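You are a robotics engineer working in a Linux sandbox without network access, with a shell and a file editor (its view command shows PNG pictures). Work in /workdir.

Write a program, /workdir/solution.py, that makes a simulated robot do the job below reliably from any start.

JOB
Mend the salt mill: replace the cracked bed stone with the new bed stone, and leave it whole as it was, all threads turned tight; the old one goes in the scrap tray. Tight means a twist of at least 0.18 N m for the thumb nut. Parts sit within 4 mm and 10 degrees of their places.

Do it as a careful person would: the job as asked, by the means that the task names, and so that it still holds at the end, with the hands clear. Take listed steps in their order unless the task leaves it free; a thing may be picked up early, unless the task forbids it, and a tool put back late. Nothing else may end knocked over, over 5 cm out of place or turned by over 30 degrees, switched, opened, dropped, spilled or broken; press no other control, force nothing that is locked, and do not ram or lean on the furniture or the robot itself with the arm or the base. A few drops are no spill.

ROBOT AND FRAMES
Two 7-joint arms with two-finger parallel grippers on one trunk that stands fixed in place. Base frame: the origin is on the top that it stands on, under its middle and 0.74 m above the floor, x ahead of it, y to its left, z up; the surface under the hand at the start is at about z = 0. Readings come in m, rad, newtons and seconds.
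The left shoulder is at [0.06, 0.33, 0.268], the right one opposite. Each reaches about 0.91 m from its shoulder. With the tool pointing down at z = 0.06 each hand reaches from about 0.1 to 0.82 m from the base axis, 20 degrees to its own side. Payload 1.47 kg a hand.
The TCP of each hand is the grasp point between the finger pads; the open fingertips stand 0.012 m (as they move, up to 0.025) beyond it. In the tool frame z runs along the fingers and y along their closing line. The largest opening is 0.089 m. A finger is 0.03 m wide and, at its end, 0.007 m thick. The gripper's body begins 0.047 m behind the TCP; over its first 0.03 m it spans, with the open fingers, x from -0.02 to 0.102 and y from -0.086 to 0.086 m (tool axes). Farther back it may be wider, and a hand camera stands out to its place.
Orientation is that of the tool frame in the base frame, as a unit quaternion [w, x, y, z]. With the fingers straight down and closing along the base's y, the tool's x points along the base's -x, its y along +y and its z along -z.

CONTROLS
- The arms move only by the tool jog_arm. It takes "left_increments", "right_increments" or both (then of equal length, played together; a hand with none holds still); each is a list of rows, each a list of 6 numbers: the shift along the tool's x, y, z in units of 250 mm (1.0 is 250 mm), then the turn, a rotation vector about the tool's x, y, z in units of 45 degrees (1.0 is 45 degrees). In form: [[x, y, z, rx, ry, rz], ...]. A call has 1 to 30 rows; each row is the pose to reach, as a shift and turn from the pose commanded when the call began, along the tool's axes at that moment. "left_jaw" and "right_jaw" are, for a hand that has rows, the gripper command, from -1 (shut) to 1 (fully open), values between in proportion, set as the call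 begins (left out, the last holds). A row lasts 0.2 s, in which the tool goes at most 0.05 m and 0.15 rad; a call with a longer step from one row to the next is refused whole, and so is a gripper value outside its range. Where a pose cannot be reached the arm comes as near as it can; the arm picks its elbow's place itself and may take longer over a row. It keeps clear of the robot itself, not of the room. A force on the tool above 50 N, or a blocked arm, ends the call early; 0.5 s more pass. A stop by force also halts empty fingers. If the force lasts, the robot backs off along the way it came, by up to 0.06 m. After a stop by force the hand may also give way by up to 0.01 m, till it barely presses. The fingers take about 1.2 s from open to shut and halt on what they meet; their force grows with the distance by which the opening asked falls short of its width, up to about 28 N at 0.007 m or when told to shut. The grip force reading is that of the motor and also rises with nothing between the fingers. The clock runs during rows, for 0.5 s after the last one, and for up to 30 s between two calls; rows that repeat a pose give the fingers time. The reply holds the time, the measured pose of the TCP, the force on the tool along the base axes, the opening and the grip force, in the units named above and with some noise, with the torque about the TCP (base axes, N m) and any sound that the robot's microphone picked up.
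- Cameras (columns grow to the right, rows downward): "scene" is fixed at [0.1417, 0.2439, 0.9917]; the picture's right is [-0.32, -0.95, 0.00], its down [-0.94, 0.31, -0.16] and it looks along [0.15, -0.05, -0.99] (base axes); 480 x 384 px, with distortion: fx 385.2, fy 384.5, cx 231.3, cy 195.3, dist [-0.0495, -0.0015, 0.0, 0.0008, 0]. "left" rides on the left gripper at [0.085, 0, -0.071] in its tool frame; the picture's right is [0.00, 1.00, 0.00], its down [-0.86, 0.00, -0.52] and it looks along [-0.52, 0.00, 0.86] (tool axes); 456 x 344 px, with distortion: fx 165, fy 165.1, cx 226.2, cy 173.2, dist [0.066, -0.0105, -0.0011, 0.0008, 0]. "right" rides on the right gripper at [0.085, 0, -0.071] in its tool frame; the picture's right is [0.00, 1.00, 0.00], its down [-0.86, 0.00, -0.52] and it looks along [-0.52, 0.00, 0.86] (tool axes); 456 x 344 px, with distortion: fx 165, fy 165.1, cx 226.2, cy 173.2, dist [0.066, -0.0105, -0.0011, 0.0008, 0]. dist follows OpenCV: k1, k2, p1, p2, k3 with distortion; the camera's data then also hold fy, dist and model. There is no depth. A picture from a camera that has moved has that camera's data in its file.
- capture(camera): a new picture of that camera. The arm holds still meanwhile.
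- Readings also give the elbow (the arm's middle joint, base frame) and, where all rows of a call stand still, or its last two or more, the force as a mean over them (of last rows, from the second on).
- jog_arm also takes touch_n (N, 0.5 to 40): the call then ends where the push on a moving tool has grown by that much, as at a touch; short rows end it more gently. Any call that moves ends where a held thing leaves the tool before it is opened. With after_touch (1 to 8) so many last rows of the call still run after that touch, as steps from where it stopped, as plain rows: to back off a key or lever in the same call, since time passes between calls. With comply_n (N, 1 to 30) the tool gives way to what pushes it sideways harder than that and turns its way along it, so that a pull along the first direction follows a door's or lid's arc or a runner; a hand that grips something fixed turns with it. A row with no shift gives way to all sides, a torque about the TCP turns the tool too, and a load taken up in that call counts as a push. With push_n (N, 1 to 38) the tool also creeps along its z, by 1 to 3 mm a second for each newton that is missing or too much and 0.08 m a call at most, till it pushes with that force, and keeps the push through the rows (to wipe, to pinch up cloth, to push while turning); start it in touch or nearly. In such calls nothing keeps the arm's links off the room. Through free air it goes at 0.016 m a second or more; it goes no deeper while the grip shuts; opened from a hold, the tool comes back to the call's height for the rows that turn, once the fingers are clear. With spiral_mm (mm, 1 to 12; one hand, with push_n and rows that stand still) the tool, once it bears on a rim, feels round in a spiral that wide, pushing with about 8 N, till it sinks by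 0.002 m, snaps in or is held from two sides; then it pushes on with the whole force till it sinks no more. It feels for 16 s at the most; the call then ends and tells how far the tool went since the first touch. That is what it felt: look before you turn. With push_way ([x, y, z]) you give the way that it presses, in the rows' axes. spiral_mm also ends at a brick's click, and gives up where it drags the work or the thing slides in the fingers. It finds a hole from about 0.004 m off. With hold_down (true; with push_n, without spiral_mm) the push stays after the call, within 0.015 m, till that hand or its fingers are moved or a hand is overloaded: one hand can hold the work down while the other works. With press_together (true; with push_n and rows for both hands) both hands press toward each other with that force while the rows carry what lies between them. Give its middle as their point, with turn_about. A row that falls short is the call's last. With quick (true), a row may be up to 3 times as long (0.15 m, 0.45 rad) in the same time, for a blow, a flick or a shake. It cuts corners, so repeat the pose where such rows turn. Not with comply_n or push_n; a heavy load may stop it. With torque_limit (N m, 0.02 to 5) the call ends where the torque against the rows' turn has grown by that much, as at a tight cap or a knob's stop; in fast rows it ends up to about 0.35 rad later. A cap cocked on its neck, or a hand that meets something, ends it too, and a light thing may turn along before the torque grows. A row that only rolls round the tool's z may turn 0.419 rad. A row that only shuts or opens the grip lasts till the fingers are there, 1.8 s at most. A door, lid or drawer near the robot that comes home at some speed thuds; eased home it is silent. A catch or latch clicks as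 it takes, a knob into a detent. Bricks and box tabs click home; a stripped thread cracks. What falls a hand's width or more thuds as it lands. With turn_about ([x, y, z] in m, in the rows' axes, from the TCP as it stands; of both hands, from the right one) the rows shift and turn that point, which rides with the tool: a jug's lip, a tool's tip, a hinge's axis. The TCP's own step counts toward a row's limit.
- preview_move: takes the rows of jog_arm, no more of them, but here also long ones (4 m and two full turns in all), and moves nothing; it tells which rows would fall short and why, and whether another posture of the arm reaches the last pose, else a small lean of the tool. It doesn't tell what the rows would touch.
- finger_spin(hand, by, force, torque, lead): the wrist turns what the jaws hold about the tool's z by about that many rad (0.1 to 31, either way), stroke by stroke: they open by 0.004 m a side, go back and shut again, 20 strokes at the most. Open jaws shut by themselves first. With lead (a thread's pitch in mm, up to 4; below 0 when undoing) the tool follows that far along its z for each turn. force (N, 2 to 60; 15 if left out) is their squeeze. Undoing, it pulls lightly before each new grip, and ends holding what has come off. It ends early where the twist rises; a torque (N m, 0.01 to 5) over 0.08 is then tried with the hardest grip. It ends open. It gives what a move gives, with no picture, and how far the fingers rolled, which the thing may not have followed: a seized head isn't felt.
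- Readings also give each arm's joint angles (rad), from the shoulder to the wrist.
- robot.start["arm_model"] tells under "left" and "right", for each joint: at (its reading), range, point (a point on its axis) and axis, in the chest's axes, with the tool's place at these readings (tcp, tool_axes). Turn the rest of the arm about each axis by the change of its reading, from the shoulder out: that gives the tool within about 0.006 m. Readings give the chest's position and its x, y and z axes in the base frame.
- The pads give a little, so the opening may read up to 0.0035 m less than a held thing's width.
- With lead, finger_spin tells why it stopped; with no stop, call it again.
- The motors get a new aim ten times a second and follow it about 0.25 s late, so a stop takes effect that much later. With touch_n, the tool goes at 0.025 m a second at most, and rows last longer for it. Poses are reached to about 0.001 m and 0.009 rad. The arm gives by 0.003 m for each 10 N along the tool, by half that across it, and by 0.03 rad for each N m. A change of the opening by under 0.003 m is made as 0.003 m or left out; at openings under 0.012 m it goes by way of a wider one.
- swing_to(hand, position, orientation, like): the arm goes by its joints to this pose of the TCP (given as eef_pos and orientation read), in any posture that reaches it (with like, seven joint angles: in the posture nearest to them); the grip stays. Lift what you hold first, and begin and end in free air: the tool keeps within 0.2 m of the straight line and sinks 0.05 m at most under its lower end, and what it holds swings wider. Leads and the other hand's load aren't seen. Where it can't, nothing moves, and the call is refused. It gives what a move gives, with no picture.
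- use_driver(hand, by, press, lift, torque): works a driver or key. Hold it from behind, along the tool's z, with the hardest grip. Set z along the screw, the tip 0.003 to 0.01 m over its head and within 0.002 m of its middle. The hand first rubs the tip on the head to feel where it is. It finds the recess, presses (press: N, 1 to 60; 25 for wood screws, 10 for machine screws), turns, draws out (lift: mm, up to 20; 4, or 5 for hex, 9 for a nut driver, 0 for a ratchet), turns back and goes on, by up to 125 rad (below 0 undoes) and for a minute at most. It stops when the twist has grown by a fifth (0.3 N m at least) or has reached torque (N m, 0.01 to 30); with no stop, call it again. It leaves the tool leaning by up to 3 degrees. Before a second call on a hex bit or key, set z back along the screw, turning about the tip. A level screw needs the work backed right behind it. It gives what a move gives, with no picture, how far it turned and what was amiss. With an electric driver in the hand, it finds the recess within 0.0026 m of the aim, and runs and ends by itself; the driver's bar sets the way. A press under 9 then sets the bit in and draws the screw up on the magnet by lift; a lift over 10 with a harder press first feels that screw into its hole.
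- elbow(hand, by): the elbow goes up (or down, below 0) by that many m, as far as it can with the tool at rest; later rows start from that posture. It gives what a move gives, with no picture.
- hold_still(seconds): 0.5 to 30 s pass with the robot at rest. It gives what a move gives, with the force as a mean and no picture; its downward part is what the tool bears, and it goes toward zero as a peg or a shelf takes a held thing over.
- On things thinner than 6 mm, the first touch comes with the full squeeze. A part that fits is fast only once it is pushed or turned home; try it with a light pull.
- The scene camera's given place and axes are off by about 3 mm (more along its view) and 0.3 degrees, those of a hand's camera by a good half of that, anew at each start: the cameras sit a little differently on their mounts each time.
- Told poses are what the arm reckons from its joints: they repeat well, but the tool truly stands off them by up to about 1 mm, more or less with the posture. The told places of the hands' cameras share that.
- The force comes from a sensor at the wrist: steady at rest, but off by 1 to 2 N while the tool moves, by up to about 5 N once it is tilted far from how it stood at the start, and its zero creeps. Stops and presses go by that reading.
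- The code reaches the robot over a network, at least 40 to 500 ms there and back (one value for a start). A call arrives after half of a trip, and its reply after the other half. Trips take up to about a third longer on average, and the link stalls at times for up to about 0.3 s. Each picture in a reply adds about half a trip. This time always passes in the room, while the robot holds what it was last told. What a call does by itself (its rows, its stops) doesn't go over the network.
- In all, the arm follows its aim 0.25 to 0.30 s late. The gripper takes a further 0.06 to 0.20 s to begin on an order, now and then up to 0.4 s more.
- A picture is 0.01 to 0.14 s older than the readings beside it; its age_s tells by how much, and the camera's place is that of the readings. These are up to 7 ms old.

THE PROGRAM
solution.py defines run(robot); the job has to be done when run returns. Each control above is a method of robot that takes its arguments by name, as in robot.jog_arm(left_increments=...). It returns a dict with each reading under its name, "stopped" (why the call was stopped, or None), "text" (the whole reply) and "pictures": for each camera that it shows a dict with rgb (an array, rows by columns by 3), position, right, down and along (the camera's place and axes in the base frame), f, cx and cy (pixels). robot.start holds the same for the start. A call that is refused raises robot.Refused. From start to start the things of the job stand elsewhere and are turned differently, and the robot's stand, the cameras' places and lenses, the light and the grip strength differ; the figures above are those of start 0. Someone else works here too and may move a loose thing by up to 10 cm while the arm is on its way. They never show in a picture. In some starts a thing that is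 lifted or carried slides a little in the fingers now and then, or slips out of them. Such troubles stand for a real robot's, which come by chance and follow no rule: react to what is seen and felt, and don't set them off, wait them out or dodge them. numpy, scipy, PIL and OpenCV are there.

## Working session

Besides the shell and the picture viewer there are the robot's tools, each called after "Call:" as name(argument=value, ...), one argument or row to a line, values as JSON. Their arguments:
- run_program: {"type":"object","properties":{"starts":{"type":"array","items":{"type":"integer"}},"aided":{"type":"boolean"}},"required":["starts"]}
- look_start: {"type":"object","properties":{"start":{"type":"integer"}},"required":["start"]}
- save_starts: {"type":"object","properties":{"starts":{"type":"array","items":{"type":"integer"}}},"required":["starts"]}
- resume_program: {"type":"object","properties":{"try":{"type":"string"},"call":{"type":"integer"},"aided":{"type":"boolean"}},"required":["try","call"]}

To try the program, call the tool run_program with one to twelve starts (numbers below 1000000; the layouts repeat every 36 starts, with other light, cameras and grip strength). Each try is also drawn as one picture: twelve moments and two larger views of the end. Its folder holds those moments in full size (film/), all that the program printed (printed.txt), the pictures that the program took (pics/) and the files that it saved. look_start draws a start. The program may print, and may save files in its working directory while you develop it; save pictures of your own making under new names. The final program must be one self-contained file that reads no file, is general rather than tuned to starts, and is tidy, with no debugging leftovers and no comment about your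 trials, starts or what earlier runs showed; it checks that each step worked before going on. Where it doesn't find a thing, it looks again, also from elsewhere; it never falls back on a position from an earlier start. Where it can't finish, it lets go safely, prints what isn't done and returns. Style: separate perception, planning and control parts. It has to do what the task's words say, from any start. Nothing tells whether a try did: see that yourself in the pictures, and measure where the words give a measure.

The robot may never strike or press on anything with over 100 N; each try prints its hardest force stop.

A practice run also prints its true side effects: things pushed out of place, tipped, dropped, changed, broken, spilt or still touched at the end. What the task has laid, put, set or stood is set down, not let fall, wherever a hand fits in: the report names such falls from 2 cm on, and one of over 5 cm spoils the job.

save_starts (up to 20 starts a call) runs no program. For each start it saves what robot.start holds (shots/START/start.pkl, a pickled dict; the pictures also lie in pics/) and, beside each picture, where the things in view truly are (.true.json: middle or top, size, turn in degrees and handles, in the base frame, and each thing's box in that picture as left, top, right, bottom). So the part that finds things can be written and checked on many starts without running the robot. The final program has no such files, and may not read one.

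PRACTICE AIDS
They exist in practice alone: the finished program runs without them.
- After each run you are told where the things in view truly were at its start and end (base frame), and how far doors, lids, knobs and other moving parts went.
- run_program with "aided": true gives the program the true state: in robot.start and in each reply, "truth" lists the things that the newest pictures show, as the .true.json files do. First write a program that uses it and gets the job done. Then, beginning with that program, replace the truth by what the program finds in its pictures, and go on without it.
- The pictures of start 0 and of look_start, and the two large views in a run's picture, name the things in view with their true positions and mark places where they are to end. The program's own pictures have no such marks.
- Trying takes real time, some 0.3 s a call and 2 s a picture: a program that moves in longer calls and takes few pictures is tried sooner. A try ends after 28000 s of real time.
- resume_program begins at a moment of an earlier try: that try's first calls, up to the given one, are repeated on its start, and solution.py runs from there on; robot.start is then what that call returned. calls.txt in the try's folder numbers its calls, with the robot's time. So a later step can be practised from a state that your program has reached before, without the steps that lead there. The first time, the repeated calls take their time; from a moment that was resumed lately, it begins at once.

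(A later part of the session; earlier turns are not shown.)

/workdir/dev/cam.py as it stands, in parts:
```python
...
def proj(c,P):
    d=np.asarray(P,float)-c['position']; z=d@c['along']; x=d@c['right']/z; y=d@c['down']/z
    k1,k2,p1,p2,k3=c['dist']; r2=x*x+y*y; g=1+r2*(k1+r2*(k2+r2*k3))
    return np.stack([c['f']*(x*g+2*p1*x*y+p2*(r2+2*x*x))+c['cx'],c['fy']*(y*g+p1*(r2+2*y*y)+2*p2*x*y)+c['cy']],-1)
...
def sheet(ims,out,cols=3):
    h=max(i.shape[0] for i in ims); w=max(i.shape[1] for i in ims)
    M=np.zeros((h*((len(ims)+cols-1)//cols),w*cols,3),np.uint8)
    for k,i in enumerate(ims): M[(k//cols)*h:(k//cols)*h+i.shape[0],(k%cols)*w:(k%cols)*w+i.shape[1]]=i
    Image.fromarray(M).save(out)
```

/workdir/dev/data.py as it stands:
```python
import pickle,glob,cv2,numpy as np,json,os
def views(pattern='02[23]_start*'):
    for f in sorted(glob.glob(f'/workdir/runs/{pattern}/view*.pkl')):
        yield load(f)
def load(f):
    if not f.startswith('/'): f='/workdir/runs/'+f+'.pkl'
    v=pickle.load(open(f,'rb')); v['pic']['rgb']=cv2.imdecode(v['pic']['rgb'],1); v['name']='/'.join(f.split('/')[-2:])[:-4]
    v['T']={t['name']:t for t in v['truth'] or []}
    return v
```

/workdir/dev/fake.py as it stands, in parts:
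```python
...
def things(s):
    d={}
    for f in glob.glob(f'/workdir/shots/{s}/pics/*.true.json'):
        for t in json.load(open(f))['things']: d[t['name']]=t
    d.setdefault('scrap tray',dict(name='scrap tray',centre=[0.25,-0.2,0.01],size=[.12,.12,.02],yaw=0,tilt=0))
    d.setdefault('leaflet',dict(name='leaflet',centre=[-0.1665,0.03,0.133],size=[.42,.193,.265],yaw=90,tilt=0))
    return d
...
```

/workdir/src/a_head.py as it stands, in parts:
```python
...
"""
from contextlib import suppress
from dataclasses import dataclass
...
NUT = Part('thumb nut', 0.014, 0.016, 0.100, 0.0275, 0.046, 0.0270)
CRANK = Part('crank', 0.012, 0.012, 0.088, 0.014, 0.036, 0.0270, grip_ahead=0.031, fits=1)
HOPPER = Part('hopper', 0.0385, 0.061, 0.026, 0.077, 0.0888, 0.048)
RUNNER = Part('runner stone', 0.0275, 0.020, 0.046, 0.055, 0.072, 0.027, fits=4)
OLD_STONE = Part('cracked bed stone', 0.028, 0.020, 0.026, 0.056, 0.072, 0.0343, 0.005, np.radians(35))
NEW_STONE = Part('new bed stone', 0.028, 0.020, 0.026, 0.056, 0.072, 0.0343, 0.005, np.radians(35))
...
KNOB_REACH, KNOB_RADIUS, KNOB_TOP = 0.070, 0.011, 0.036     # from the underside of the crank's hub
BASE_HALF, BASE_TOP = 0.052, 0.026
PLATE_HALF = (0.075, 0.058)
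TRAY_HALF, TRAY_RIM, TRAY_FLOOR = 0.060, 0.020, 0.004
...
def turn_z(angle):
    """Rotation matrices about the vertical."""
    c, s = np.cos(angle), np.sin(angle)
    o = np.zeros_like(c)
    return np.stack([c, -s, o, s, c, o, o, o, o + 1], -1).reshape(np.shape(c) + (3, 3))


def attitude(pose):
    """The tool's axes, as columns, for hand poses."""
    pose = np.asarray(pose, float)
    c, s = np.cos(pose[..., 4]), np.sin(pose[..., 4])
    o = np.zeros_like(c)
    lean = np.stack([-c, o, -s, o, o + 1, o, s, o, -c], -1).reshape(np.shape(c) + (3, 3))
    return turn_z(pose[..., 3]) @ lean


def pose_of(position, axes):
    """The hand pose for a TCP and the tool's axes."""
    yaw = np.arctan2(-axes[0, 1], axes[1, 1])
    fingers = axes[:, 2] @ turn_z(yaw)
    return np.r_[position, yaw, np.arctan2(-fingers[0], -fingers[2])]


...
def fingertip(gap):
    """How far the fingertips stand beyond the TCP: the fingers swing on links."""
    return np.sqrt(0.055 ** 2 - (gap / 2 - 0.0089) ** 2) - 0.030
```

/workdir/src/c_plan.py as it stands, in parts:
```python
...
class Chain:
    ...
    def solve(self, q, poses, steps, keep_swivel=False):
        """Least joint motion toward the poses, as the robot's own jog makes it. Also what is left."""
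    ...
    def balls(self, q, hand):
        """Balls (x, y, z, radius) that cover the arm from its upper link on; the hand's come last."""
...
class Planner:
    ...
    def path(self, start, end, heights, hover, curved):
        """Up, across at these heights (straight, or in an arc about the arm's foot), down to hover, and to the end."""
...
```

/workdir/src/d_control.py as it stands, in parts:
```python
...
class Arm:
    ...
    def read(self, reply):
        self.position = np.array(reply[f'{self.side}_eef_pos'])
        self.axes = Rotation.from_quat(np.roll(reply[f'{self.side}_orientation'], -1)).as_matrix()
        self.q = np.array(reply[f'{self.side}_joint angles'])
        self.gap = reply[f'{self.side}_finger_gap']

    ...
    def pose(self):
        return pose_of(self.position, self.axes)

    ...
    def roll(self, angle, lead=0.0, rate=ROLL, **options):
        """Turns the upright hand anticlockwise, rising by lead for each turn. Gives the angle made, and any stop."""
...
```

View /workdir/dev/v.png

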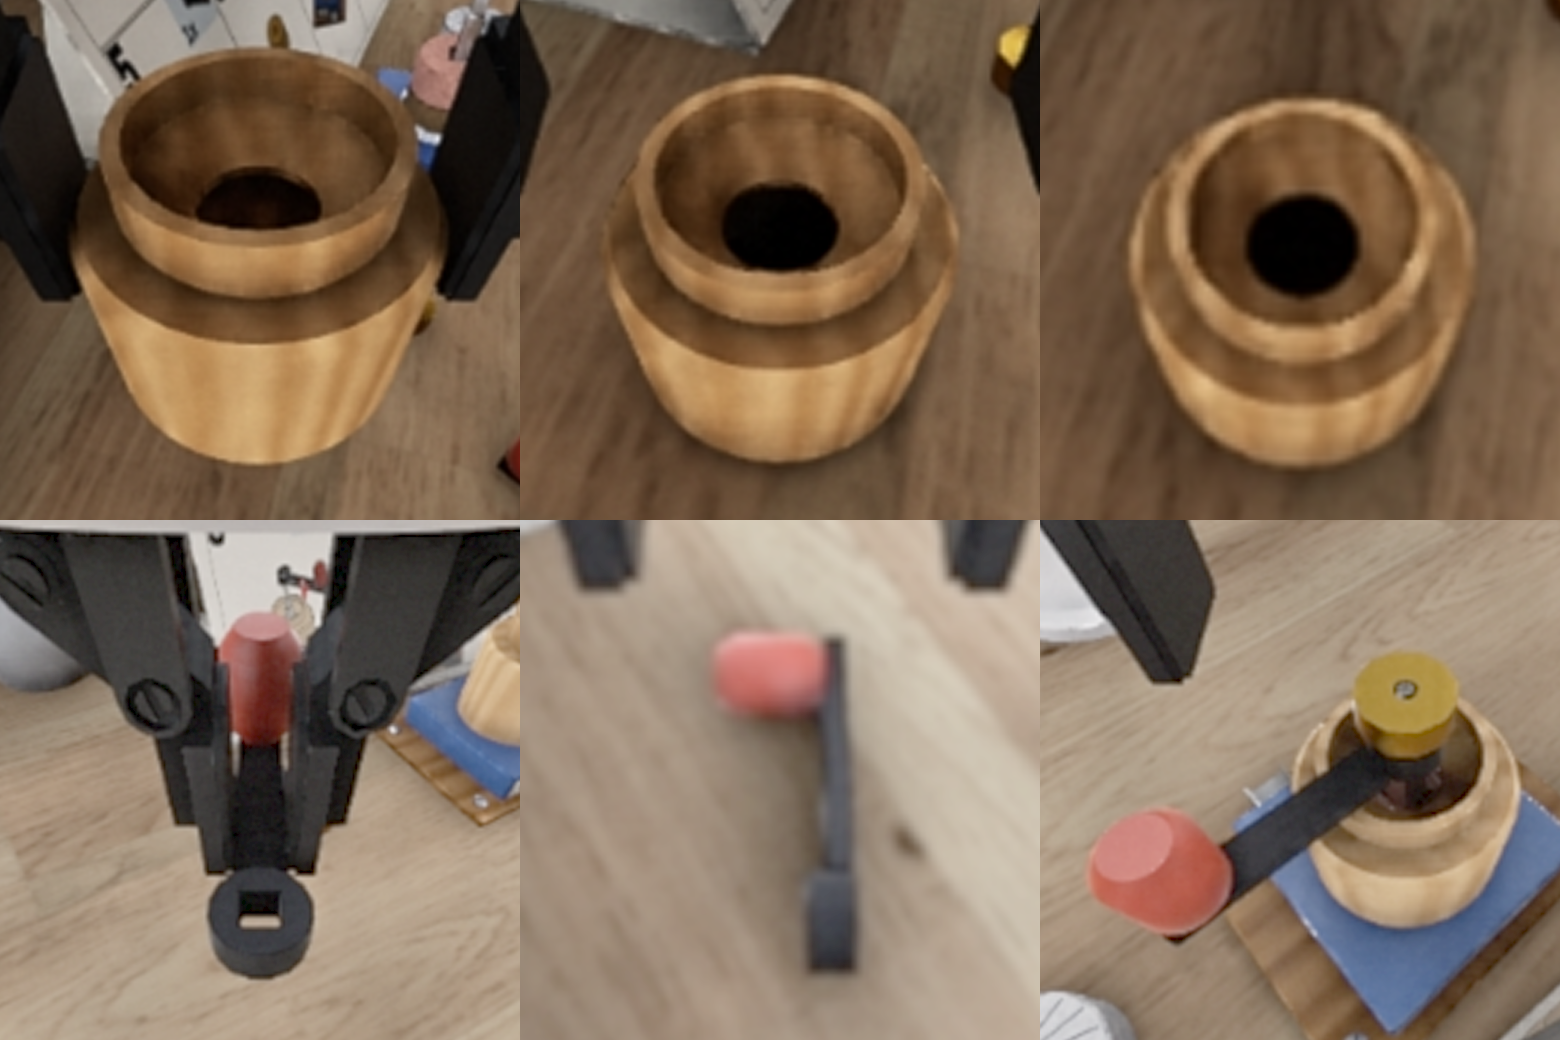

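```bash
cd /workdir && cat > src/b_see.py <<'EOF'

# =============================================================================================
# Perception: models of the things, and where they stand in the pictures
# =============================================================================================


def lathe(profile, colours, sides=32, at=(0.0, 0.0)):
    """Rings of corners for a profile of (radius, z), run from below outward, up and inward; a radius below 0 is a square's."""
    angles = (np.arange(sides) + 0.5 * (sides == 4)) * 2 * np.pi / sides
    circle = np.column_stack([np.cos(angles), np.sin(angles)])
    square = circle / np.abs(circle).max(1, keepdims=True)
    rings = [np.column_stack([at + (square * -size if np.min(size) < 0 else circle * size), np.full(sides, z)])
             for size, z in ((np.array(size), z) for size, z in profile)]
    return np.array(rings), colours.split() if ' ' in colours else [colours] * (len(rings) - 1)


def block(half, bottom, top, colour, at=(0.0, 0.0)):
    half = -np.array(half)
    return lathe([(0, bottom), (half, bottom), (half, top), (0, top)], colour, 4, at)


class Shape:
    """A thing's surface: flat facets of one colour each, and points along the edges between them."""

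    def __init__(self, spacing, *tubes):
        corners, colours, edges = [], [], []
        for rings, paints in tubes:
            after = np.roll(rings, -1, 1)
            index = sum(map(len, corners)) + np.arange(rings[1:, :, 0].size).reshape(len(rings) - 1, -1)
            corners.append(np.stack([rings[:-1], after[:-1], after[1:], rings[1:]], 2).reshape(-1, 4, 3))
            colours += list(np.repeat(paints, rings.shape[1]))
            edges += zip(rings[:-1].reshape(-1, 3), rings[1:].reshape(-1, 3), index.flat, np.roll(index, 1, 1).flat)
            inner = slice(0 if np.allclose(rings[0], rings[-1]) else 1, -1)
            edges += zip(rings[inner].reshape(-1, 3), after[inner].reshape(-1, 3),
                         index[inner.start:].flat, np.roll(index, 1, 0)[inner.start:].flat)
        self.corners, self.colours = np.concatenate(corners), np.array(colours)
        normals = np.cross(self.corners[:, 2] - self.corners[:, 0], self.corners[:, 3] - self.corners[:, 1])
        self.areas = np.linalg.norm(normals, axis=1) / 2
        self.normals = normals / (2 * self.areas[:, None])
        self.middle = (self.corners.min((0, 1)) + self.corners.max((0, 1))) / 2
        self.reach = np.linalg.norm(self.corners - self.middle, axis=2).max()
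        marks = [(start + (end - start) * (k + 0.5) / count, (end - start) / count, (one, other))
                 for start, end, one, other in edges
                 for count in [int(np.ceil(np.linalg.norm(end - start) / spacing))] for k in range(count)]
        self.marks, self.runs, self.beside = map(np.array, zip(*marks))
        self.creased = np.prod(self.normals[self.beside], 1).sum(1) < 0.7


def stone(part, hole, colour):
    return Shape(0.004, lathe([(hole, 0), (part.radius, 0), (part.radius, part.height), (hole, part.height), (hole, 0)],
                              f'{colour} {colour} {colour} any'))


SHAPES = {
    NUT: Shape(0.004, lathe([(0.003, 0), (0.014, 0), (0.014, 0.016), (0.003, 0.016), (0.003, 0)], 'brass brass brass any', 24)),
    CRANK: Shape(0.004, lathe([(-0.00465, 0), (0.012, 0), (0.012, 0.012), (-0.00465, 0.012), (-0.00465, 0)], 'black', 24),
                 block((0.0335, 0.007), 0, 0.006, 'black', (0.0435, 0)),
                 lathe([(0, 0.006), (0.008, 0.006), (0.011, 0.014), (0.011, 0.028), (0.007, 0.036), (0, 0.036)], 'red', 16, (KNOB_REACH, 0))),
    HOPPER: Shape(0.008, lathe([(0.0345, 0), (0.0385, 0), (0.0385, 0.047), (0.030, 0.047), (0.030, 0.061), (0.027, 0.061),
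                                (0.027, 0.055), (0.012, 0.044), (0.0345, 0.043), (0.0345, 0)], 'beech beech beech beech beech beech beech any any')),
    RUNNER: stone(RUNNER, -0.00625, 'pink'),
    OLD_STONE: stone(OLD_STONE, 0.0085, 'tan'),
    NEW_STONE: stone(NEW_STONE, 0.0085, 'white'),
}
BASE = Shape(0.005, block(PLATE_HALF, 0, 0.006, 'walnut'), block((BASE_HALF, BASE_HALF), 0.006, BASE_TOP, 'blue'))
TRAY = Shape(0.008, lathe([(0, 0), (-0.057, 0), (-0.060, TRAY_RIM), (-0.057, TRAY_RIM), (-0.054, TRAY_FLOOR), (0, TRAY_FLOOR)], 'steel', 4))
EOF
cat > dev/see.py <<'EOF'
import sys; sys.path.insert(0,'/workdir/dev')
exec(open('/workdir/src/a_head.py').read()+open('/workdir/src/b_see.py').read()+open('/workdir/src/c_plan.py').read())
from data import *
from cam import sheet,proj
np.set_printoptions(precision=3,suppress=True,linewidth=200)
TRUE_NAME = {NUT: 'thumb nut', CRANK: 'mill crank', HOPPER: 'wooden hopper', RUNNER: 'runner stone', OLD_STONE: 'cracked bed stone', NEW_STONE: 'new bed stone'}
BY_NAME={p.name:p for p in TRUE_NAME}
def true_place(t, part=None):
    p = np.array([*t['centre'], np.radians(t['yaw']),0,0]); p[2] -= t['size'][2] / 2
    if part is CRANK:
        tl = np.radians(t['tilt']); p[:2] -= (0.0345 + 0.018 * np.sin(tl)) * turn_z(p[3])[:2, 0]; p[2] += 0.0345 * np.sin(tl); p[4]=tl
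    return p
EOF
cat > dev/t.py <<'EOF'
exec(open('/workdir/dev/see.py').read())
import collections
out=collections.defaultdict(list)
def feats(rgb):
    l=np.log(cv2.GaussianBlur(rgb,(0,0),0.8).astype(np.float32)+6)
    return np.stack([l[...,0]-l[...,1],l[...,2]-l[...,1],l.mean(2)],-1)
for v in views():
    c=v['pic']; F=feats(c['rgb']); rgb=c['rgb'].astype(int)
    wood=(F[...,0]>0.03)&(F[...,1]<-0.05)&(F[...,2]>3.5)
    wood[260:]=0
    tb=np.median(F[wood],0); out['TABLE abs'].append(tb[None]); G=F-tb
    out['table'].append(G[wood][::400])
    items=[(SHAPES[p],true_place(v['T'][n],p),p) for p,n in TRUE_NAME.items() if n in v['T'] and v['T'][n]['tilt']<10]
    items.append((BASE,np.r_[v['mill'],0,0],'base'))
    if 'scrap tray' in v['T']: items.append((TRAY,true_place(v['T']['scrap tray']),'tray'))
    Q=[];C=[];D=[]
    for sh,pl,p in items:
        R=turn_z(pl[3]); q=sh.corners@R.T+pl[:3]; n=sh.normals@R.T; m=q.mean(1)
        ok=(((c['position']-m)*n).sum(1)>0)&(((q-c['position'])@c['along']).min(1)>0.04)
        Q+=list(q[ok]); C+=list(sh.colours[ok]); D+=list(np.linalg.norm(q[ok]-c['position'],axis=2).max(1)+(0.1 if p in('base','tray') else 0))
    names=sorted(set(C)); lab=np.full(F.shape[:2],-1,np.int16)
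    for i in np.argsort(D)[::-1]:
        uv=proj(c,Q[i])
        if np.abs(uv-200).max()<500: cv2.fillConvexPoly(lab,np.round(uv*16).astype(np.int32),names.index(C[i]),8,4)
    lab[255:]=-1; lab[:,:70]=-1; lab[:,-70:]=-1
    for k,n in enumerate(names):
        m=cv2.erode((lab==k).astype(np.uint8),np.ones((5,5)))>0
        if n!='black': m&=F[...,2]>3.5
        if m.sum()>12: out[n].append(G[m][np.random.randint(m.sum(),size=40)])
import matplotlib; matplotlib.use('Agg')
EOF
python3 -c "import matplotlib" ; sed -i '$d' dev/t.py; cat >> dev/t.py <<'EOF'
ims=[]
for n,x in out.items():
    x=np.concatenate(x); print(f'{n:10s}',len(x),np.percentile(x,[10,50,90],axis=0).T.round(2).tolist())
    if n in('TABLE abs','any'): continue
    im=np.full((300,300,3),255,np.uint8); cv2.line(im,(100,0),(100,300),(200,200,200)); cv2.line(im,(0,150),(300,150),(200,200,200))
    for a,b,l in x: cv2.circle(im,(int(100+a*150),int(150-b*130)),1,(int(np.clip(128+l*200,0,255)),0,int(np.clip(128-l*200,0,255))),-1)
    cv2.putText(im,n,(2,14),0,0.5,(0,0,0),1); ims.append(im)
sheet(ims,'dev/v.png',4)
EOF
python3 dev/t.py
```

```text
Traceback (most recent call last):
  File "<string>", line 1, in <module>
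    import matplotlib
ModuleNotFoundError: No module named 'matplotlib'
Traceback (most recent call last):
  File "/workdir/dev/t.py", line 18, in <module>
    R=turn_z(pl[3]); q=sh.corners@R.T+pl[:3]; n=sh.normals@R.T; m=q.mean(1)
             ~~^^^
IndexError: index 3 is out of bounds for axis 0 with size 3
```

View /workdir/dev/v.png

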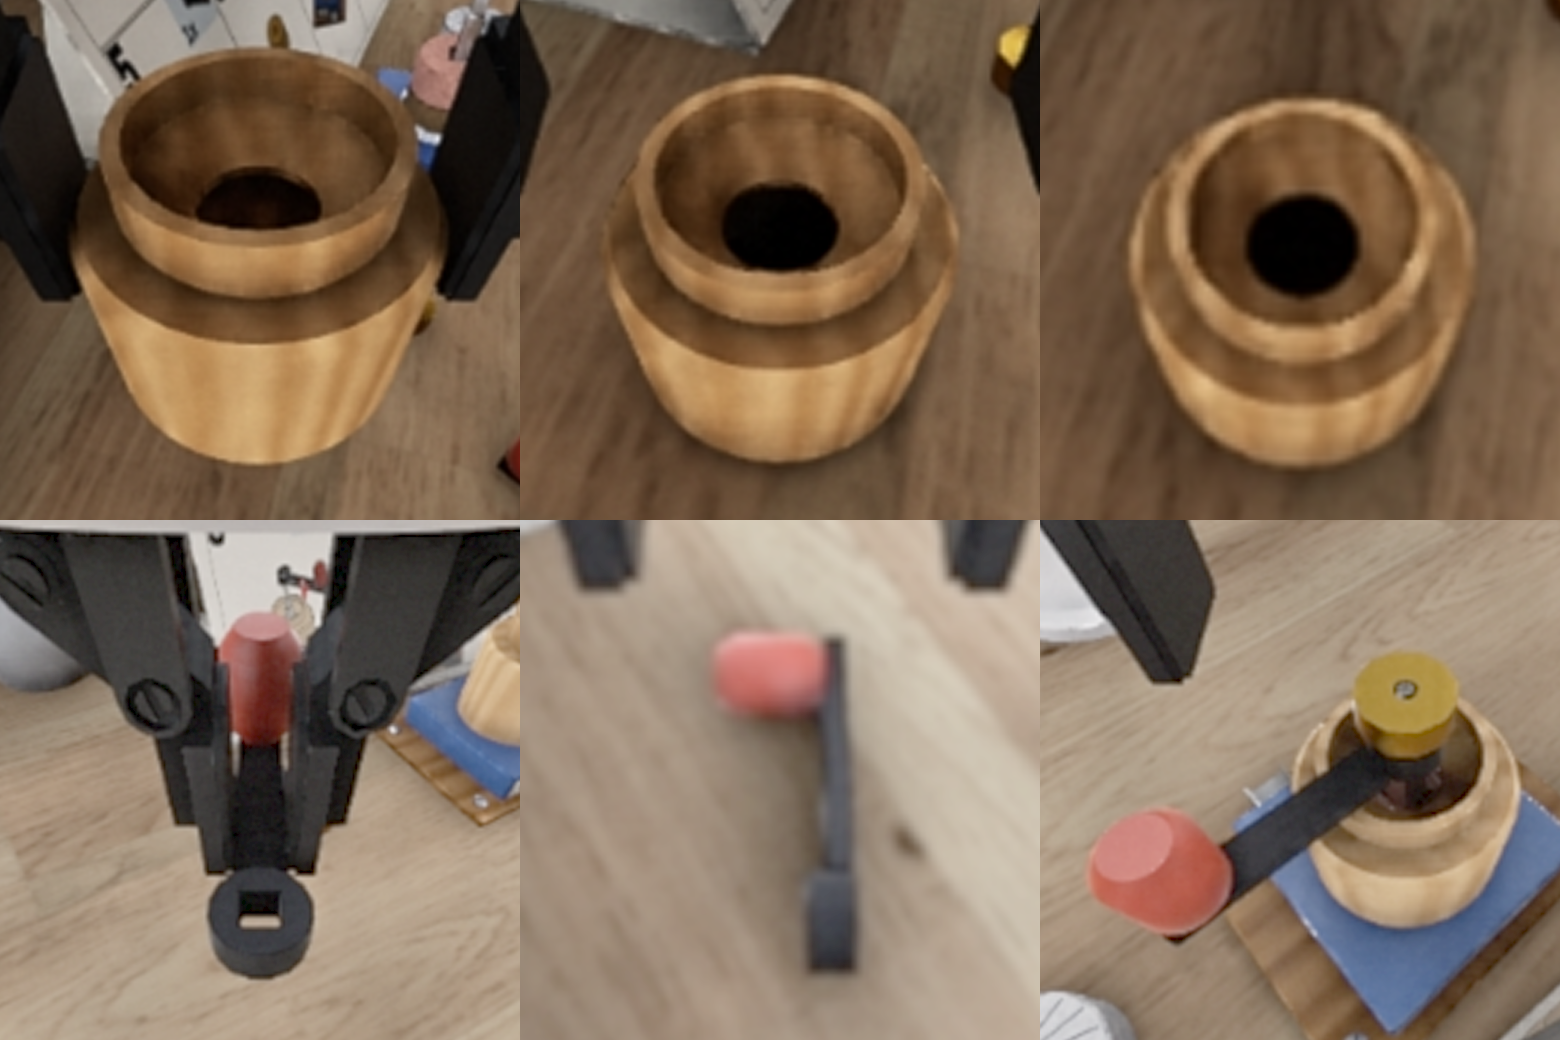

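```bash
cd /workdir && sed -i "s/    items.append((BASE,np.r_\[v\['mill'\],0,0\],'base'))/    if v['mill'] is not None: items.append((BASE,np.r_[v['mill'],0,0],'base'))/" dev/t.py && python3 dev/t.py
```

```text
TABLE abs  297 [[0.16, 0.2, 0.23], [-0.3, -0.26, -0.21], [4.47, 4.73, 4.9]]
table      65718 [[-0.06, -0.0, 0.05], [-0.05, 0.0, 0.04], [-0.38, 0.0, 0.19]]
beech      8520 [[-0.02, 0.07, 0.15], [-0.25, -0.15, -0.01], [-0.61, -0.03, 0.27]]
black      6480 [[-0.21, -0.15, 0.0], [0.09, 0.31, 0.37], [-1.94, -1.34, -0.81]]
blue       9000 [[-0.6, -0.5, -0.25], [0.48, 0.72, 0.8], [-0.63, -0.28, -0.02]]
brass      8080 [[-0.1, 0.05, 0.21], [-1.0, -0.72, -0.36], [-0.94, -0.16, 0.38]]
red        6200 [[0.09, 0.72, 0.98], [-0.09, 0.04, 0.18], [-1.07, -0.41, 0.03]]
walnut     9440 [[-0.1, 0.18, 0.25], [-0.32, -0.2, 0.22], [-0.83, -0.45, -0.0]]
white      6160 [[-0.23, -0.2, -0.17], [0.25, 0.28, 0.32], [-0.09, 0.42, 0.62]]
any        3840 [[-0.22, 0.07, 0.24], [-0.22, 0.16, 0.32], [-1.13, -0.56, 0.06]]
steel      7560 [[-0.23, -0.19, -0.03], [0.02, 0.28, 0.32], [-0.78, 0.01, 0.43]]
pink       4960 [[-0.04, 0.04, 0.1], [-0.13, 0.17, 0.2], [-0.37, 0.27, 0.42]]
tan        3200 [[-0.04, 0.01, 0.06], [-0.14, -0.04, 0.04], [-1.01, -0.12, 0.11]]
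```

View /workdir/dev/v.png

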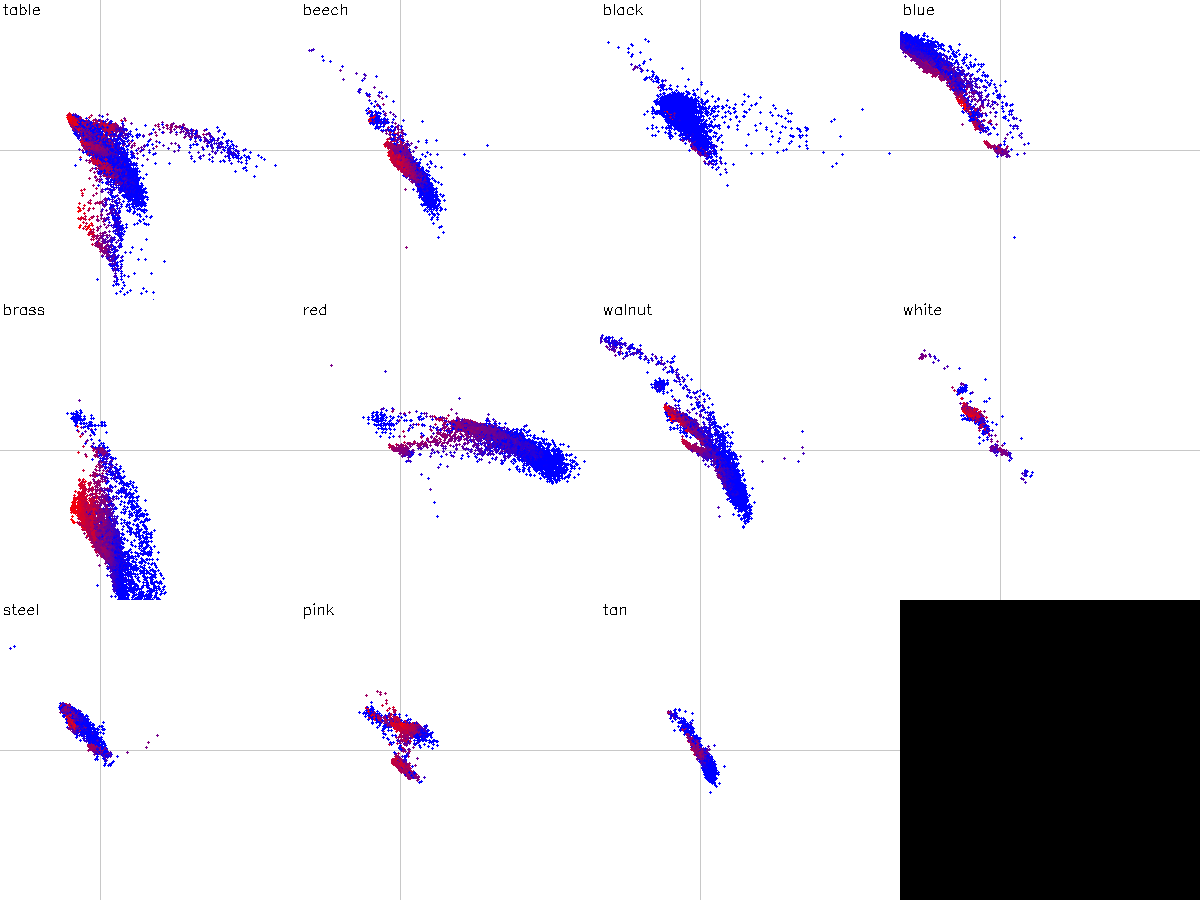

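```bash
cd /workdir && python3 - <<'EOF'
s=open('dev/t.py').read()
s=s[:s.index("ims=[]\nfor n,x")]
s=s.replace("out['table'].append(G[wood][::400])","raw=cv2.GaussianBlur(c['rgb'].astype(np.float32),(0,0),0.8); T=np.median(raw[wood],0); pk=lambda x: np.hstack([x,np.tile(T,(len(x),1))]); out['table'].append(pk(raw[wood][::400]))")
s=s.replace("out[n].append(G[m][np.random.randint(m.sum(),size=40)])","out[n].append(pk(raw[m][np.random.randint(m.sum(),size=40)]))")
s=s.replace("lab[255:]=-1;","lab[255:]=-1; lab[(raw.max(2)<50)&(lab!=(names.index('black') if 'black' in names else -5))]=-1;")
s+="""
del out['TABLE abs']; pickle.dump({k:np.concatenate(v) for k,v in out.items()},open('/tmp/col.pkl','wb'))
"""
open('dev/t.py','w').write(s)
EOF
python3 dev/t.py; cat > dev/t2.py <<'EOF'
import pickle,numpy as np
D=pickle.load(open('/tmp/col.pkl','rb'))
def f(x,e,c):
    l=np.log((x+e)/(c-x)); a=l[:,0]-l[:,1]; b=l[:,2]-l[:,1]
    return np.stack([0.6*a-0.8*b,0.8*a+0.6*b,l.mean(1)],1)
def mad(x): return 1.48*np.median(np.abs(x-np.median(x,0)),0)
for e,c in ((6,1e4),(6,300),(20,1e4),(20,400),(20,300),(40,400),(40,300),(60,300),(20,270),(40,270),(80,270),(80,350)):
    G={k:f(x[:,:3],e,c)-f(x[:,3:],e,c) for k,x in D.items()}; u=-np.median(G['white'][:,0])
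    print(e,c,' '.join(f"{k}:{np.median(G[k][:,0])/u:.2f}±{mad(G[k])[0]/u:.2f}" for k in('table','beech','brass','red','blue','walnut','tan','white')),f"pink {np.median(G['pink'][:,1])/u:.2f}±{mad(G['pink'])[1]/u:.2f} {mad(G['table'])[1]/u:.2f}")
EOF
python3 dev/t2.py
```

```text
6 10000.0 table:-0.01±0.13 beech:0.47±0.26 brass:1.75±0.64 red:1.17±0.69 blue:-2.54±0.27 walnut:0.76±0.31 tan:0.07±0.11 white:-1.00±0.08 pink 0.36±0.16 0.06
6 300 table:-0.01±0.08 beech:0.48±0.12 brass:1.64±0.24 red:0.94±0.41 blue:-2.35±0.27 walnut:0.49±0.20 tan:0.05±0.08 white:-1.00±0.08 pink 0.48±0.11 0.06
20 10000.0 table:-0.01±0.11 beech:0.46±0.20 brass:1.63±0.46 red:1.04±0.53 blue:-2.48±0.23 walnut:0.66±0.22 tan:0.06±0.09 white:-1.00±0.07 pink 0.37±0.16 0.06
20 400 table:-0.01±0.08 beech:0.46±0.12 brass:1.53±0.25 red:0.90±0.39 blue:-2.36±0.26 walnut:0.48±0.18 tan:0.04±0.07 white:-1.00±0.07 pink 0.44±0.12 0.06
20 300 table:-0.01±0.08 beech:0.46±0.14 brass:1.51±0.29 red:0.85±0.32 blue:-2.30±0.30 walnut:0.39±0.18 tan:0.03±0.10 white:-1.00±0.09 pink 0.49±0.11 0.06
40 400 table:-0.02±0.08 beech:0.45±0.13 brass:1.44±0.27 red:0.82±0.32 blue:-2.32±0.29 walnut:0.38±0.19 tan:0.02±0.10 white:-1.00±0.08 pink 0.45±0.12 0.06
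40 300 table:-0.01±0.09 beech:0.45±0.18 brass:1.39±0.40 red:0.77±0.28 blue:-2.25±0.33 walnut:0.29±0.20 tan:0.02±0.13 white:-1.00±0.12 pink 0.50±0.12 0.06
60 300 table:-0.01±0.09 beech:0.44±0.21 brass:1.33±0.48 red:0.72±0.27 blue:-2.21±0.36 walnut:0.22±0.21 tan:0.02±0.15 white:-1.00±0.14 pink 0.51±0.13 0.06
20 270 table:-0.01±0.09 beech:0.46±0.18 brass:1.47±0.37 red:0.83±0.29 blue:-2.26±0.32 walnut:0.34±0.19 tan:0.03±0.12 white:-1.00±0.12 pink 0.52±0.15 0.06
40 270 table:-0.01±0.09 beech:0.45±0.22 brass:1.36±0.49 red:0.75±0.27 blue:-2.21±0.35 walnut:0.25±0.20 tan:0.02±0.15 white:-1.00±0.14 pink 0.53±0.17 0.06
80 270 table:-0.01±0.11 beech:0.44±0.28 brass:1.27±0.63 red:0.69±0.28 blue:-2.15±0.41 walnut:0.14±0.22 tan:0.02±0.18 white:-1.00±0.18 pink 0.54±0.20 0.07
80 350 table:-0.02±0.09 beech:0.44±0.19 brass:1.32±0.44 red:0.71±0.28 blue:-2.22±0.35 walnut:0.22±0.22 tan:0.02±0.14 white:-1.00±0.13 pink 0.48±0.12 0.07
```

```bash
cd /workdir && cat > dev/t2.py <<'EOF'
import pickle,numpy as np,glob,cv2
np.set_printoptions(precision=2,suppress=True)
D=pickle.load(open('/tmp/col.pkl','rb'))
M=np.array([[0.6,0.8,1/3],[0.2,-1.4,1/3],[-0.8,0.6,1/3]])
def f(x): return np.log((x+8)/(310-x))@M
def mad(x): return 1.48*np.median(np.abs(x-np.median(x,0)),0)
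for k,x in D.items():
    G=f(x[:,:3])-f(x[:,3:]); print(k,np.median(G,0),mad(G))
T=f(D['table'][:,3:]); print(np.percentile(T,[0,50,100],axis=0))
R=[]
for fn in sorted(glob.glob('shots/*/pics/*.png')):
    t=f(cv2.blur(cv2.imread(fn)[...,::-1].astype(np.float32),(3,3)))[::3,::3].reshape(-1,3); t=t[t[:,2]>-1.5]
    m=np.array([0.55,0.0])
    for s in (0.15,0.1,0.07,0.07,0.07):
        w=np.exp(-0.5*(((t[:,:2]-m)/s)**2).sum(1)); m=w@t[:,:2]/w.sum()
    R.append([*m,w@t[:,2]/w.sum(),w.mean()])
R=np.array(R); print(np.percentile(R,[0,5,25,50,75,95,100],axis=0))
EOF
python3 dev/t2.py
```

```text
table [-0.01 -0.01  0.  ] [0.04 0.03 0.26]
beech [ 0.26 -0.01  0.03] [0.07 0.03 0.41]
black [-0.52  0.02 -1.64] [0.08 0.04 0.33]
blue [-1.29  0.06 -0.37] [0.15 0.04 0.29]
brass [ 0.89 -0.5  -0.08] [0.13 0.1  0.66]
red [ 0.51  0.9  -0.47] [0.22 0.12 0.53]
walnut [ 0.27  0.05 -0.59] [0.11 0.03 0.36]
white [-0.55 -0.01  0.8 ] [0.04 0.01 0.36]
steel [-0.54 -0.02  0.13] [0.1  0.02 0.51]
any [-0.13  0.08 -0.28] [0.18 0.16 0.47]
pink [-0.07  0.26  0.51] [0.06 0.06 0.25]
tan [ 0.03 -0.02 -0.02] [0.04 0.02 0.29]
[[ 0.41 -0.03 -1.06]
 [ 0.49  0.05 -0.55]
 [ 0.64  0.09 -0.01]]
[[ 0.27 -0.04 -1.05  0.21]
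 [ 0.36 -0.02 -0.87  0.27]
 [ 0.43  0.01 -0.75  0.32]
 [ 0.49  0.03 -0.64  0.38]
 [ 0.55  0.05 -0.5   0.42]
 [ 0.62  0.08 -0.32  0.47]
 [ 0.66  0.17  0.86  0.51]]
```

```bash
cd /workdir && cat > src/b_see.py <<'EOF'

# =============================================================================================
# Perception: models of the things, and where they stand in the pictures
# =============================================================================================

# Tones are (warm, rosy, light), on scales that shade hardly changes. Each colour is a tone and
# its spread, reckoned from the table's tone in the same picture, which takes out any cast.
TONE_AXES = np.float32([[0.6, 0.8, 1 / 3], [0.2, -1.4, 1 / 3], [-0.8, 0.6, 1 / 3]])
OAK = 0.5, 0.03
COLOURS = {
    'table': ((0.0, 0.0, -0.1), (0.06, 0.04, 0.5)),
    'beech': ((0.26, -0.01, 0.0), (0.09, 0.04, 0.6)),
    'walnut': ((0.27, 0.05, -0.6), (0.12, 0.04, 0.45)),
    'tan': ((0.03, -0.02, -0.1), (0.06, 0.04, 0.5)),
    'black': ((-0.48, 0.02, -1.7), (0.2, 0.08, 0.5)),
    'blue': ((-1.25, 0.06, -0.35), (0.25, 0.07, 0.5)),
    'brass': ((0.85, -0.45, -0.1), (0.22, 0.17, 0.8)),
    'red': ((0.5, 0.85, -0.45), (0.25, 0.22, 0.6)),
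    'pink': ((-0.07, 0.27, 0.4), (0.1, 0.07, 0.5)),
    'white': ((-0.54, -0.01, 0.6), (0.11, 0.05, 0.55)),
    'steel': ((-0.53, -0.02, 0.0), (0.13, 0.05, 0.7)),
}


def lathe(profile, colours, sides=32, at=(0.0, 0.0)):
    """Rings of corners along a profile of (radius, z) that runs outward below and inward on top, and their colours.

    A radius below 0 is the half width of a square; a colour of '-' is not known.
    """
    angles = (np.arange(sides) + 0.5 * (sides == 4)) * 2 * np.pi / sides
    circle = np.column_stack([np.cos(angles), np.sin(angles)])
    square = -circle / np.abs(circle).max(1, keepdims=True)
    rings = [np.c_[at + (square if np.min(size) < 0 else circle) * size, np.full(sides, z)] for size, z in profile]
    return np.array(rings), np.resize(colours.split(), len(rings) - 1)


def block(half, bottom, top, colour, at=(0.0, 0.0)):
    return lathe([(0, bottom), (-np.array(half), bottom), (-np.array(half), top), (0, top)], colour, 4, at)


def loft(rings, colours):
    """A closed body through rings of corners."""
    rings = np.array(rings, float)
    first, last = np.broadcast_to(rings[[0, -1]].mean(1, keepdims=True), rings[[0, -1]].shape)
    return np.array([first, *rings, last]), np.resize(colours.split(), len(rings) + 1)


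class Shape:
    """A thing's surface: flat facets of one colour each, marks along their edges, and specks spread over them."""

    def __init__(self, spacing, *bodies):
        corners, colours, edges = [], [], []
        for rings, paints in bodies:
            after = np.roll(rings, -1, 1)
            facet = sum(map(len, corners)) + np.arange(rings[1:, :, 0].size).reshape(len(rings) - 1, -1)
            corners.append(np.stack([rings[:-1], after[:-1], after[1:], rings[1:]], 2).reshape(-1, 4, 3))
            colours += list(np.repeat(paints, rings.shape[1]))
            first = 0 if np.allclose(rings[0], rings[-1]) else 1
            for edge in ((rings[:-1], rings[1:], facet, np.roll(facet, 1, 1)),
                         (rings[first:-1], after[first:-1], facet[first:], np.roll(facet, 1, 0)[first:])):
                edges += zip(*(chain(*column) for column in edge))
        self.corners, self.colours = np.concatenate(corners), np.array(colours)
        normals = np.cross(self.corners[:, 2] - self.corners[:, 0], self.corners[:, 3] - self.corners[:, 1])
        areas = np.linalg.norm(normals, axis=1)
        self.normals = normals / areas[:, None]
        marks = [(start + (end - start) * (k + 0.5) / count, (end - start) / count, (one, other))
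                 for start, end, one, other in edges
                 for count in [int(np.ceil(np.linalg.norm(end - start) / spacing))] for k in range(count)]
        self.marks, self.runs, self.beside = map(np.array, zip(*marks))
        self.creased = np.prod(self.normals[self.beside], 1).sum(1) < 0.7
        chance = np.random.default_rng(0)
        self.speck_facets = chance.choice(len(areas), 600, p=areas / areas.sum())
        self.specks = np.einsum('nk,nki->ni', chance.dirichlet([0.7] * 4, 600), self.corners[self.speck_facets])
        self.middle = (self.corners.min((0, 1)) + self.corners.max((0, 1))) / 2

    def facing(self, place, eye):
        return np.sum(((eye - place[:3]) @ axes_of(place) - self.corners[:, 0]) * self.normals, 1) > 0

    def hides(self, place, eye, points):
        """Whether it stands between the eye and each of the points."""
        front, axes = self.facing(place, eye), axes_of(place)
        rays, corners = (points - eye) @ axes, self.corners[front] - (eye - place[:3]) @ axes
        rays *= 1 - 0.001 / np.linalg.norm(rays, axis=1, keepdims=True)
        hit = rays @ self.normals[front].T < np.sum(corners[:, 0] * self.normals[front], 1)
        for side in np.cross(corners, np.roll(corners, -1, 1)).transpose(1, 2, 0):
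            hit &= rays @ side <= 0
        return hit.any(1)


def stone(part, hole, colour):
    profile = [(hole, 0), (part.radius, 0), (part.radius, part.height), (hole, part.height), (hole, 0)]
    return Shape(0.004, lathe(profile, f'{colour} {colour} {colour} -'))


SHAPES = {
    NUT: Shape(0.004, lathe([(0.003, 0), (0.014, 0), (0.014, 0.016), (0.003, 0.016), (0.003, 0)], 'brass brass brass -', 24)),
    CRANK: Shape(0.004, lathe([(-0.00465, 0), (0.012, 0), (0.012, 0.012), (-0.00465, 0.012), (-0.00465, 0)], 'black', 24),
                 block((0.0335, 0.007), 0, 0.006, 'black', (0.0435, 0)),
                 lathe([(0, 0.006), (0.008, 0.006), (0.011, 0.014), (0.011, 0.028), (0.007, 0.036), (0, 0.036)], 'red', 16,
                       (KNOB_REACH, 0))),
    HOPPER: Shape(0.008, lathe([(0.0345, 0), (0.0385, 0), (0.0385, 0.047), (0.030, 0.047), (0.030, 0.061), (0.027, 0.061),
                                (0.027, 0.055), (0.012, 0.044), (0.0345, 0.043), (0.0345, 0)], 'beech ' * 7 + '- -')),
    RUNNER: stone(RUNNER, -0.00625, 'pink'),
    OLD_STONE: stone(OLD_STONE, 0.0085, 'tan'),
    NEW_STONE: stone(NEW_STONE, 0.0085, 'white'),
}
BASE = Shape(0.005, block(PLATE_HALF, 0, 0.006, 'walnut'), block((BASE_HALF, BASE_HALF), 0.006, BASE_TOP, 'blue'))
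TRAY = Shape(0.008, lathe([(0, 0), (-0.057, 0), (-0.060, TRAY_RIM), (-0.057, TRAY_RIM), (-0.054, TRAY_FLOOR), (0, TRAY_FLOOR)], 'steel', 4))


def fingers(gap):
    """Both fingers and the palm, in the tool's frame."""
    half, tip = gap / 2, fingertip(gap)
    levels = [(-0.056, 0.004, 0.050, 0.02), (tip - 0.048, half + 0.002, half + 0.028, 0.016),
              (tip - 0.032, half, half + 0.015, 0.016), (tip + 0.001, half, half + 0.008, 0.016)]
    finger = np.array([[(x, inner, z), (x, outer, z), (-x, outer, z), (-x, inner, z)] for z, inner, outer, x in levels])
    return Shape(1.0, loft(finger, '-'), loft(finger * [-1, -1, 1], '-'), block((0.028, 0.07), -0.12, -0.047, '-'))


class View:
    """A picture, the camera that took it, and what of the robot stands in its way."""

    def __init__(self, picture, error, balls, hand=None):
        self.told = np.array(picture['position']), np.column_stack([picture[axis] for axis in ('right', 'down', 'along')])
        self.error = error         # of the camera's mount: a shift and a turn in its own axes, shared by all its views
        self.focal = np.array([picture['f'], picture.get('fy', picture['f'])])
        self.centre, self.warp = np.array([picture['cx'], picture['cy']]), picture.get('dist', np.zeros(5))
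        self.balls = balls[np.linalg.norm(balls[:, :3] - self.eye, axis=1) > 0.2]
        self.screens = [hand] if hand else []      # shapes with their places
        rgb = np.float32(picture['rgb'])
        self.size = np.array(rgb.shape[1::-1])
        self.contrasts = rgb @ (TONE_AXES * np.float32([2.0, 2.0, 1.0]))
        rgb = cv2.GaussianBlur(rgb, (0, 0), 0.7)
        self.tones = np.log((rgb + 8) / (310 - rgb)) @ TONE_AXES
        self.tones -= self.table_tone()
        self.likenesses = {}

    @property
    def eye(self):
        position, axes = self.told
        return position + axes @ self.error[:3]

    def pixels(self, points, error=None):
        """Where points show in the picture; far outside of it if they are not in front."""
        position, axes = self.told
        error = self.error if error is None else error
        x, y, z = np.moveaxis(((points - position) @ axes - error[:3]) @ Rotation.from_rotvec(error[3:]).as_matrix(), -1, 0)
        x, y = np.clip([x, y] / np.maximum(z, 1e-4), -1.7, 1.7)
        k1, k2, p1, p2, k3 = self.warp
        square = x * x + y * y
        gain = 1 + square * (k1 + square * (k2 + square * k3)) + 2 * (p1 * y + p2 * x)
        return np.stack([x * gain + p2 * square, y * gain + p1 * square], -1) * self.focal + self.centre

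    def shows(self, points, others=()):
        """Whether each of the points is in the picture, and hidden neither by the robot nor by the other things."""
        pixels, rays = self.pixels(points), points - self.eye
        shown = np.all((pixels > 2) & (pixels < self.size - 3), 1)
        length = np.linalg.norm(rays, axis=1, keepdims=True)
        centres = self.balls[:, :3] - self.eye
        along = np.clip(rays / length @ centres.T, 0, length)
        shown &= np.all(np.sum(centres ** 2, 1) - along ** 2 > (self.balls[:, 3] + 0.008) ** 2, 1)
        for shape, place in chain(self.screens, others):
            shown[shown] = ~shape.hides(place, self.eye, points[shown])
        return shown

    @staticmethod
    def sample(image, pixels):
        column = np.float32(pixels).reshape(len(pixels), -1, 2)
        return cv2.remap(image, column, None, cv2.INTER_LINEAR).reshape(pixels.shape[:-1] + image.shape[2:])

    def table_tone(self):
        """The commonest oak-like tone where the table's plane shows."""
        position, axes = self.told
        rays = np.c_[np.mgrid[-1:1:70j, -1:1:70j].reshape(2, -1).T * self.size / self.focal / 2, np.ones(4900)] @ axes.T
        points = position - rays * position[2] / np.minimum(rays[:, 2:], -1e-3)
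        points = points[self.shows(points) & (np.linalg.norm(points, axis=1) < 1.0)]
        tone = np.array([*OAK, -0.6])
        for spread in (0.12, 0.08, 0.06, 0.06) if len(points) > 100 else ():
            tones = self.sample(self.tones, self.pixels(points))
            weights = np.exp(-0.5 * np.sum(((tones - tone) / [spread, spread, 0.7]) ** 2, 1))
            tone = (weights @ tones + 5 * tone) / (weights.sum() + 5)
        return tone

    def likeness(self, colour):
        """For each pixel, from 0 to 1: how far it has this colour rather than the table's or any other."""
        if colour not in self.likenesses:
            own, table = (np.exp(-0.5 * np.sum(((self.tones - tone) / spread) ** 2, 2))
                          for tone, spread in np.float32([COLOURS[colour], COLOURS['table']]))
            self.likenesses[colour] = own / (own + table * (colour != 'table') + 0.02)
        return self.likenesses[colour]

    def outline(self, shape, place, others):
        """The marks of a shape that should show as edges: on its silhouette, and on its creases."""
        facing = shape.facing(place, self.eye)[shape.beside]
        marks = np.flatnonzero(facing.any(1) & (shape.creased | ~facing.all(1)))
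        points = placed(shape.marks[marks], place)
        return marks[self.shows(points, [(shape, place), *others])]

    def edges(self, shape, place, reach, others):
        """Looks across a shape's outline, so many pixels to either side, for the picture's own edges.

        Gives the marks, the edges' pixels and normals, how far off they lie, the length of each, and its strength.
        """
        marks = self.outline(shape, place, others)
        if not len(marks):
            return None
        pixels = self.pixels(placed(shape.marks[marks], place))
        runs = self.pixels(placed(shape.marks[marks] + shape.runs[marks], place)) - pixels
        lengths = np.linalg.norm(runs, axis=1) + 1e-6
        normals = runs[:, ::-1] * [1, -1] / lengths[:, None]
        steps = np.arange(-reach - 1.5, reach + 1.6, 0.5)
        across = pixels[:, None] + steps[:, None] * normals[:, None]
        strips = np.mean([self.sample(self.contrasts, across + share * runs[:, None]) for share in (-0.33, 0, 0.33)], 0)
        slopes = np.linalg.norm(strips[:, 4:] - strips[:, :-4], axis=2) / (strips[..., 2].mean(1, keepdims=True) + 30)
        before, here, after = slopes[:, :-2], slopes[:, 1:-1], slopes[:, 2:]
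        appeal = np.sqrt(here) * (here >= np.maximum(before, after)) * np.exp(-(steps[3:-3] / reach) ** 2)
        best = np.arange(len(marks)), appeal.argmax(1)
        offsets = steps[3:-3][best[1]] + 0.25 * ((after - before) / (2 * here - before - after + 1e-9))[best].clip(-1, 1)
        strengths = (here ** 2 / (here ** 2 + 0.12 ** 2) * (appeal > 0))[best]
        return Edges(shape.marks[marks], pixels + offsets[:, None] * normals, normals, offsets, lengths, strengths)


Edges = namedtuple('Edges', 'marks pixels normals offsets lengths strengths')


def fit(shapes, place, slack, views, others=(), reaches=(5, 3, 2, 2), mount_slack=None):
    """Moves shapes from a place, as far as its slack allows, till their outline lies on the views' edges.

    With mount_slack, the error of the camera's mount is found too, and kept.
    """
    start = np.r_[place, np.zeros(6)]
    state, slack = np.r_[place, views[0].error], np.r_[slack, np.zeros(6) if mount_slack is None else mount_slack]
    free = np.flatnonzero(slack)
    nudges = 1e-5 * np.eye(12)[free]
    for reach in reaches:
        rows = [np.zeros((0, len(free) + 2))]
        for view, (shape, lift) in product(views, shapes):
            def gaps(state):
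                error = view.error if mount_slack is None else state[6:]
                return np.sum((edges.pixels - view.pixels(placed(edges.marks, state[:6] + lift), error)) * edges.normals, 1)
            edges = view.edges(shape, state[:6] + lift, reach, others)
            if edges:
                slopes = [(edges.offsets - gaps(state + nudge)) / 1e-5 for nudge in nudges]
                rows.append(np.column_stack([*slopes, edges.offsets, edges.strengths * np.minimum(edges.lengths / 4, 1)]))
        slopes, offsets, trust = np.split(np.vstack(rows), [-2, -1], 1)
        step, stiffness = np.zeros((len(free), 1)), np.diag(slack[free] ** -2.0)
        for scale in np.array([0.8, 0.5, 0.35, 0.25, 0.25]) * reach:
            weighted = slopes * trust / (1 + ((offsets - slopes @ step) / scale) ** 2) ** 2
            step = np.linalg.solve(weighted.T @ slopes + stiffness, weighted.T @ offsets + stiffness @ (start - state)[free, None])
        state[free] += step[:, 0]
        if mount_slack is not None:
            views[0].error[:] = state[6:]
    return state[:6]

EOF
python3 - <<'EOF'
p='/workdir/src/a_head.py'; s=open(p).read()
s=s.replace("from contextlib","from collections import namedtuple\nfrom contextlib")
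s=s.replace('''def attitude(pose):''','''def axes_of(place):
    return Rotation.from_euler('ZYX', place[3:]).as_matrix()


def placed(points, place):
    """Where a thing's own points are when it stands at a place."""
    return points @ axes_of(place).T + place[:3]


def attitude(pose):''')
open(p,'w').write(s)
EOF
cat >> dev/see.py <<'EOF'
import warnings; warnings.simplefilter('ignore')
def hand_of(pose,gap): return fingers(gap),np.r_[pose[:3],Rotation.from_matrix(attitude(pose)).as_euler('ZYX')]
def mkview(v,error=None):
    return View(v['pic'],np.zeros(6) if error is None else error,v['balls'],hand_of(v['pose'],v['gap']))
def overlay(view,rgb,things,centre=None,half=None,size=400,others=(),edges=True,gamma=1.0):
    if centre is None: uv=view.size/2; r=view.size[0]/2
    else:
        uv=view.pixels(np.array(centre,float)); r=np.linalg.norm(view.pixels(centre+half*view.told[1][:,0])-uv)
    s=size/2/r; sg=-1 if view.focal[0]<250 else 1; M=np.array([[sg*s,0,size/2-sg*s*uv[0]],[0,sg*s,size/2-sg*s*uv[1]]]); im=cv2.warpAffine(rgb,M,(size,size),flags=cv2.INTER_CUBIC)
    im=(255*(im/255.)**gamma).astype(np.uint8)
    to=lambda p: tuple(np.round((M@np.r_[p,1])*16).astype(int).clip(-1e6,1e6).astype(int).tolist())
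    for shape,place in things:
        m=view.outline(shape,place,[o for o in others if o[0] is not shape])
        for a,d in zip(shape.marks[m],shape.runs[m]):
            p=view.pixels(placed(np.array([a-0.3*d,a+0.3*d]),place)); cv2.line(im,to(p[0]),to(p[1]),(0,255,0),1,cv2.LINE_AA,4)
    return im
EOF
cat > dev/t.py <<'EOF'
exec(open('/workdir/dev/see.py').read())
ims=[]
for n in (1,6,7,8,9,10):
    v=load(f'023_start9/view{n:03d}'); w=mkview(v); im=(255*(v['pic']['rgb']/255.)**0.6).astype(np.uint8)
    g=np.mgrid[0:344,0:456][::-1].reshape(2,-1).T.astype(np.float32); c=v['pic']
    K=np.array([[c['f'],0,c['cx']],[0,c['fy'],c['cy']],[0,0,1]]); r=np.c_[cv2.undistortPoints(g[:,None],K,c['dist'])[:,0],np.ones(len(g))]@w.told[1].T
    m=w.shows(w.eye+r*0.5).reshape(344,456).astype(np.uint8); im[cv2.morphologyEx(m,cv2.MORPH_GRADIENT,np.ones((2,2)))>0]=(0,255,0)
    ims.append(im[::-1,::-1][:200])
sheet(ims,'dev/v.png',3)
EOF
python3 dev/t.py
```

```text
(no output)
```

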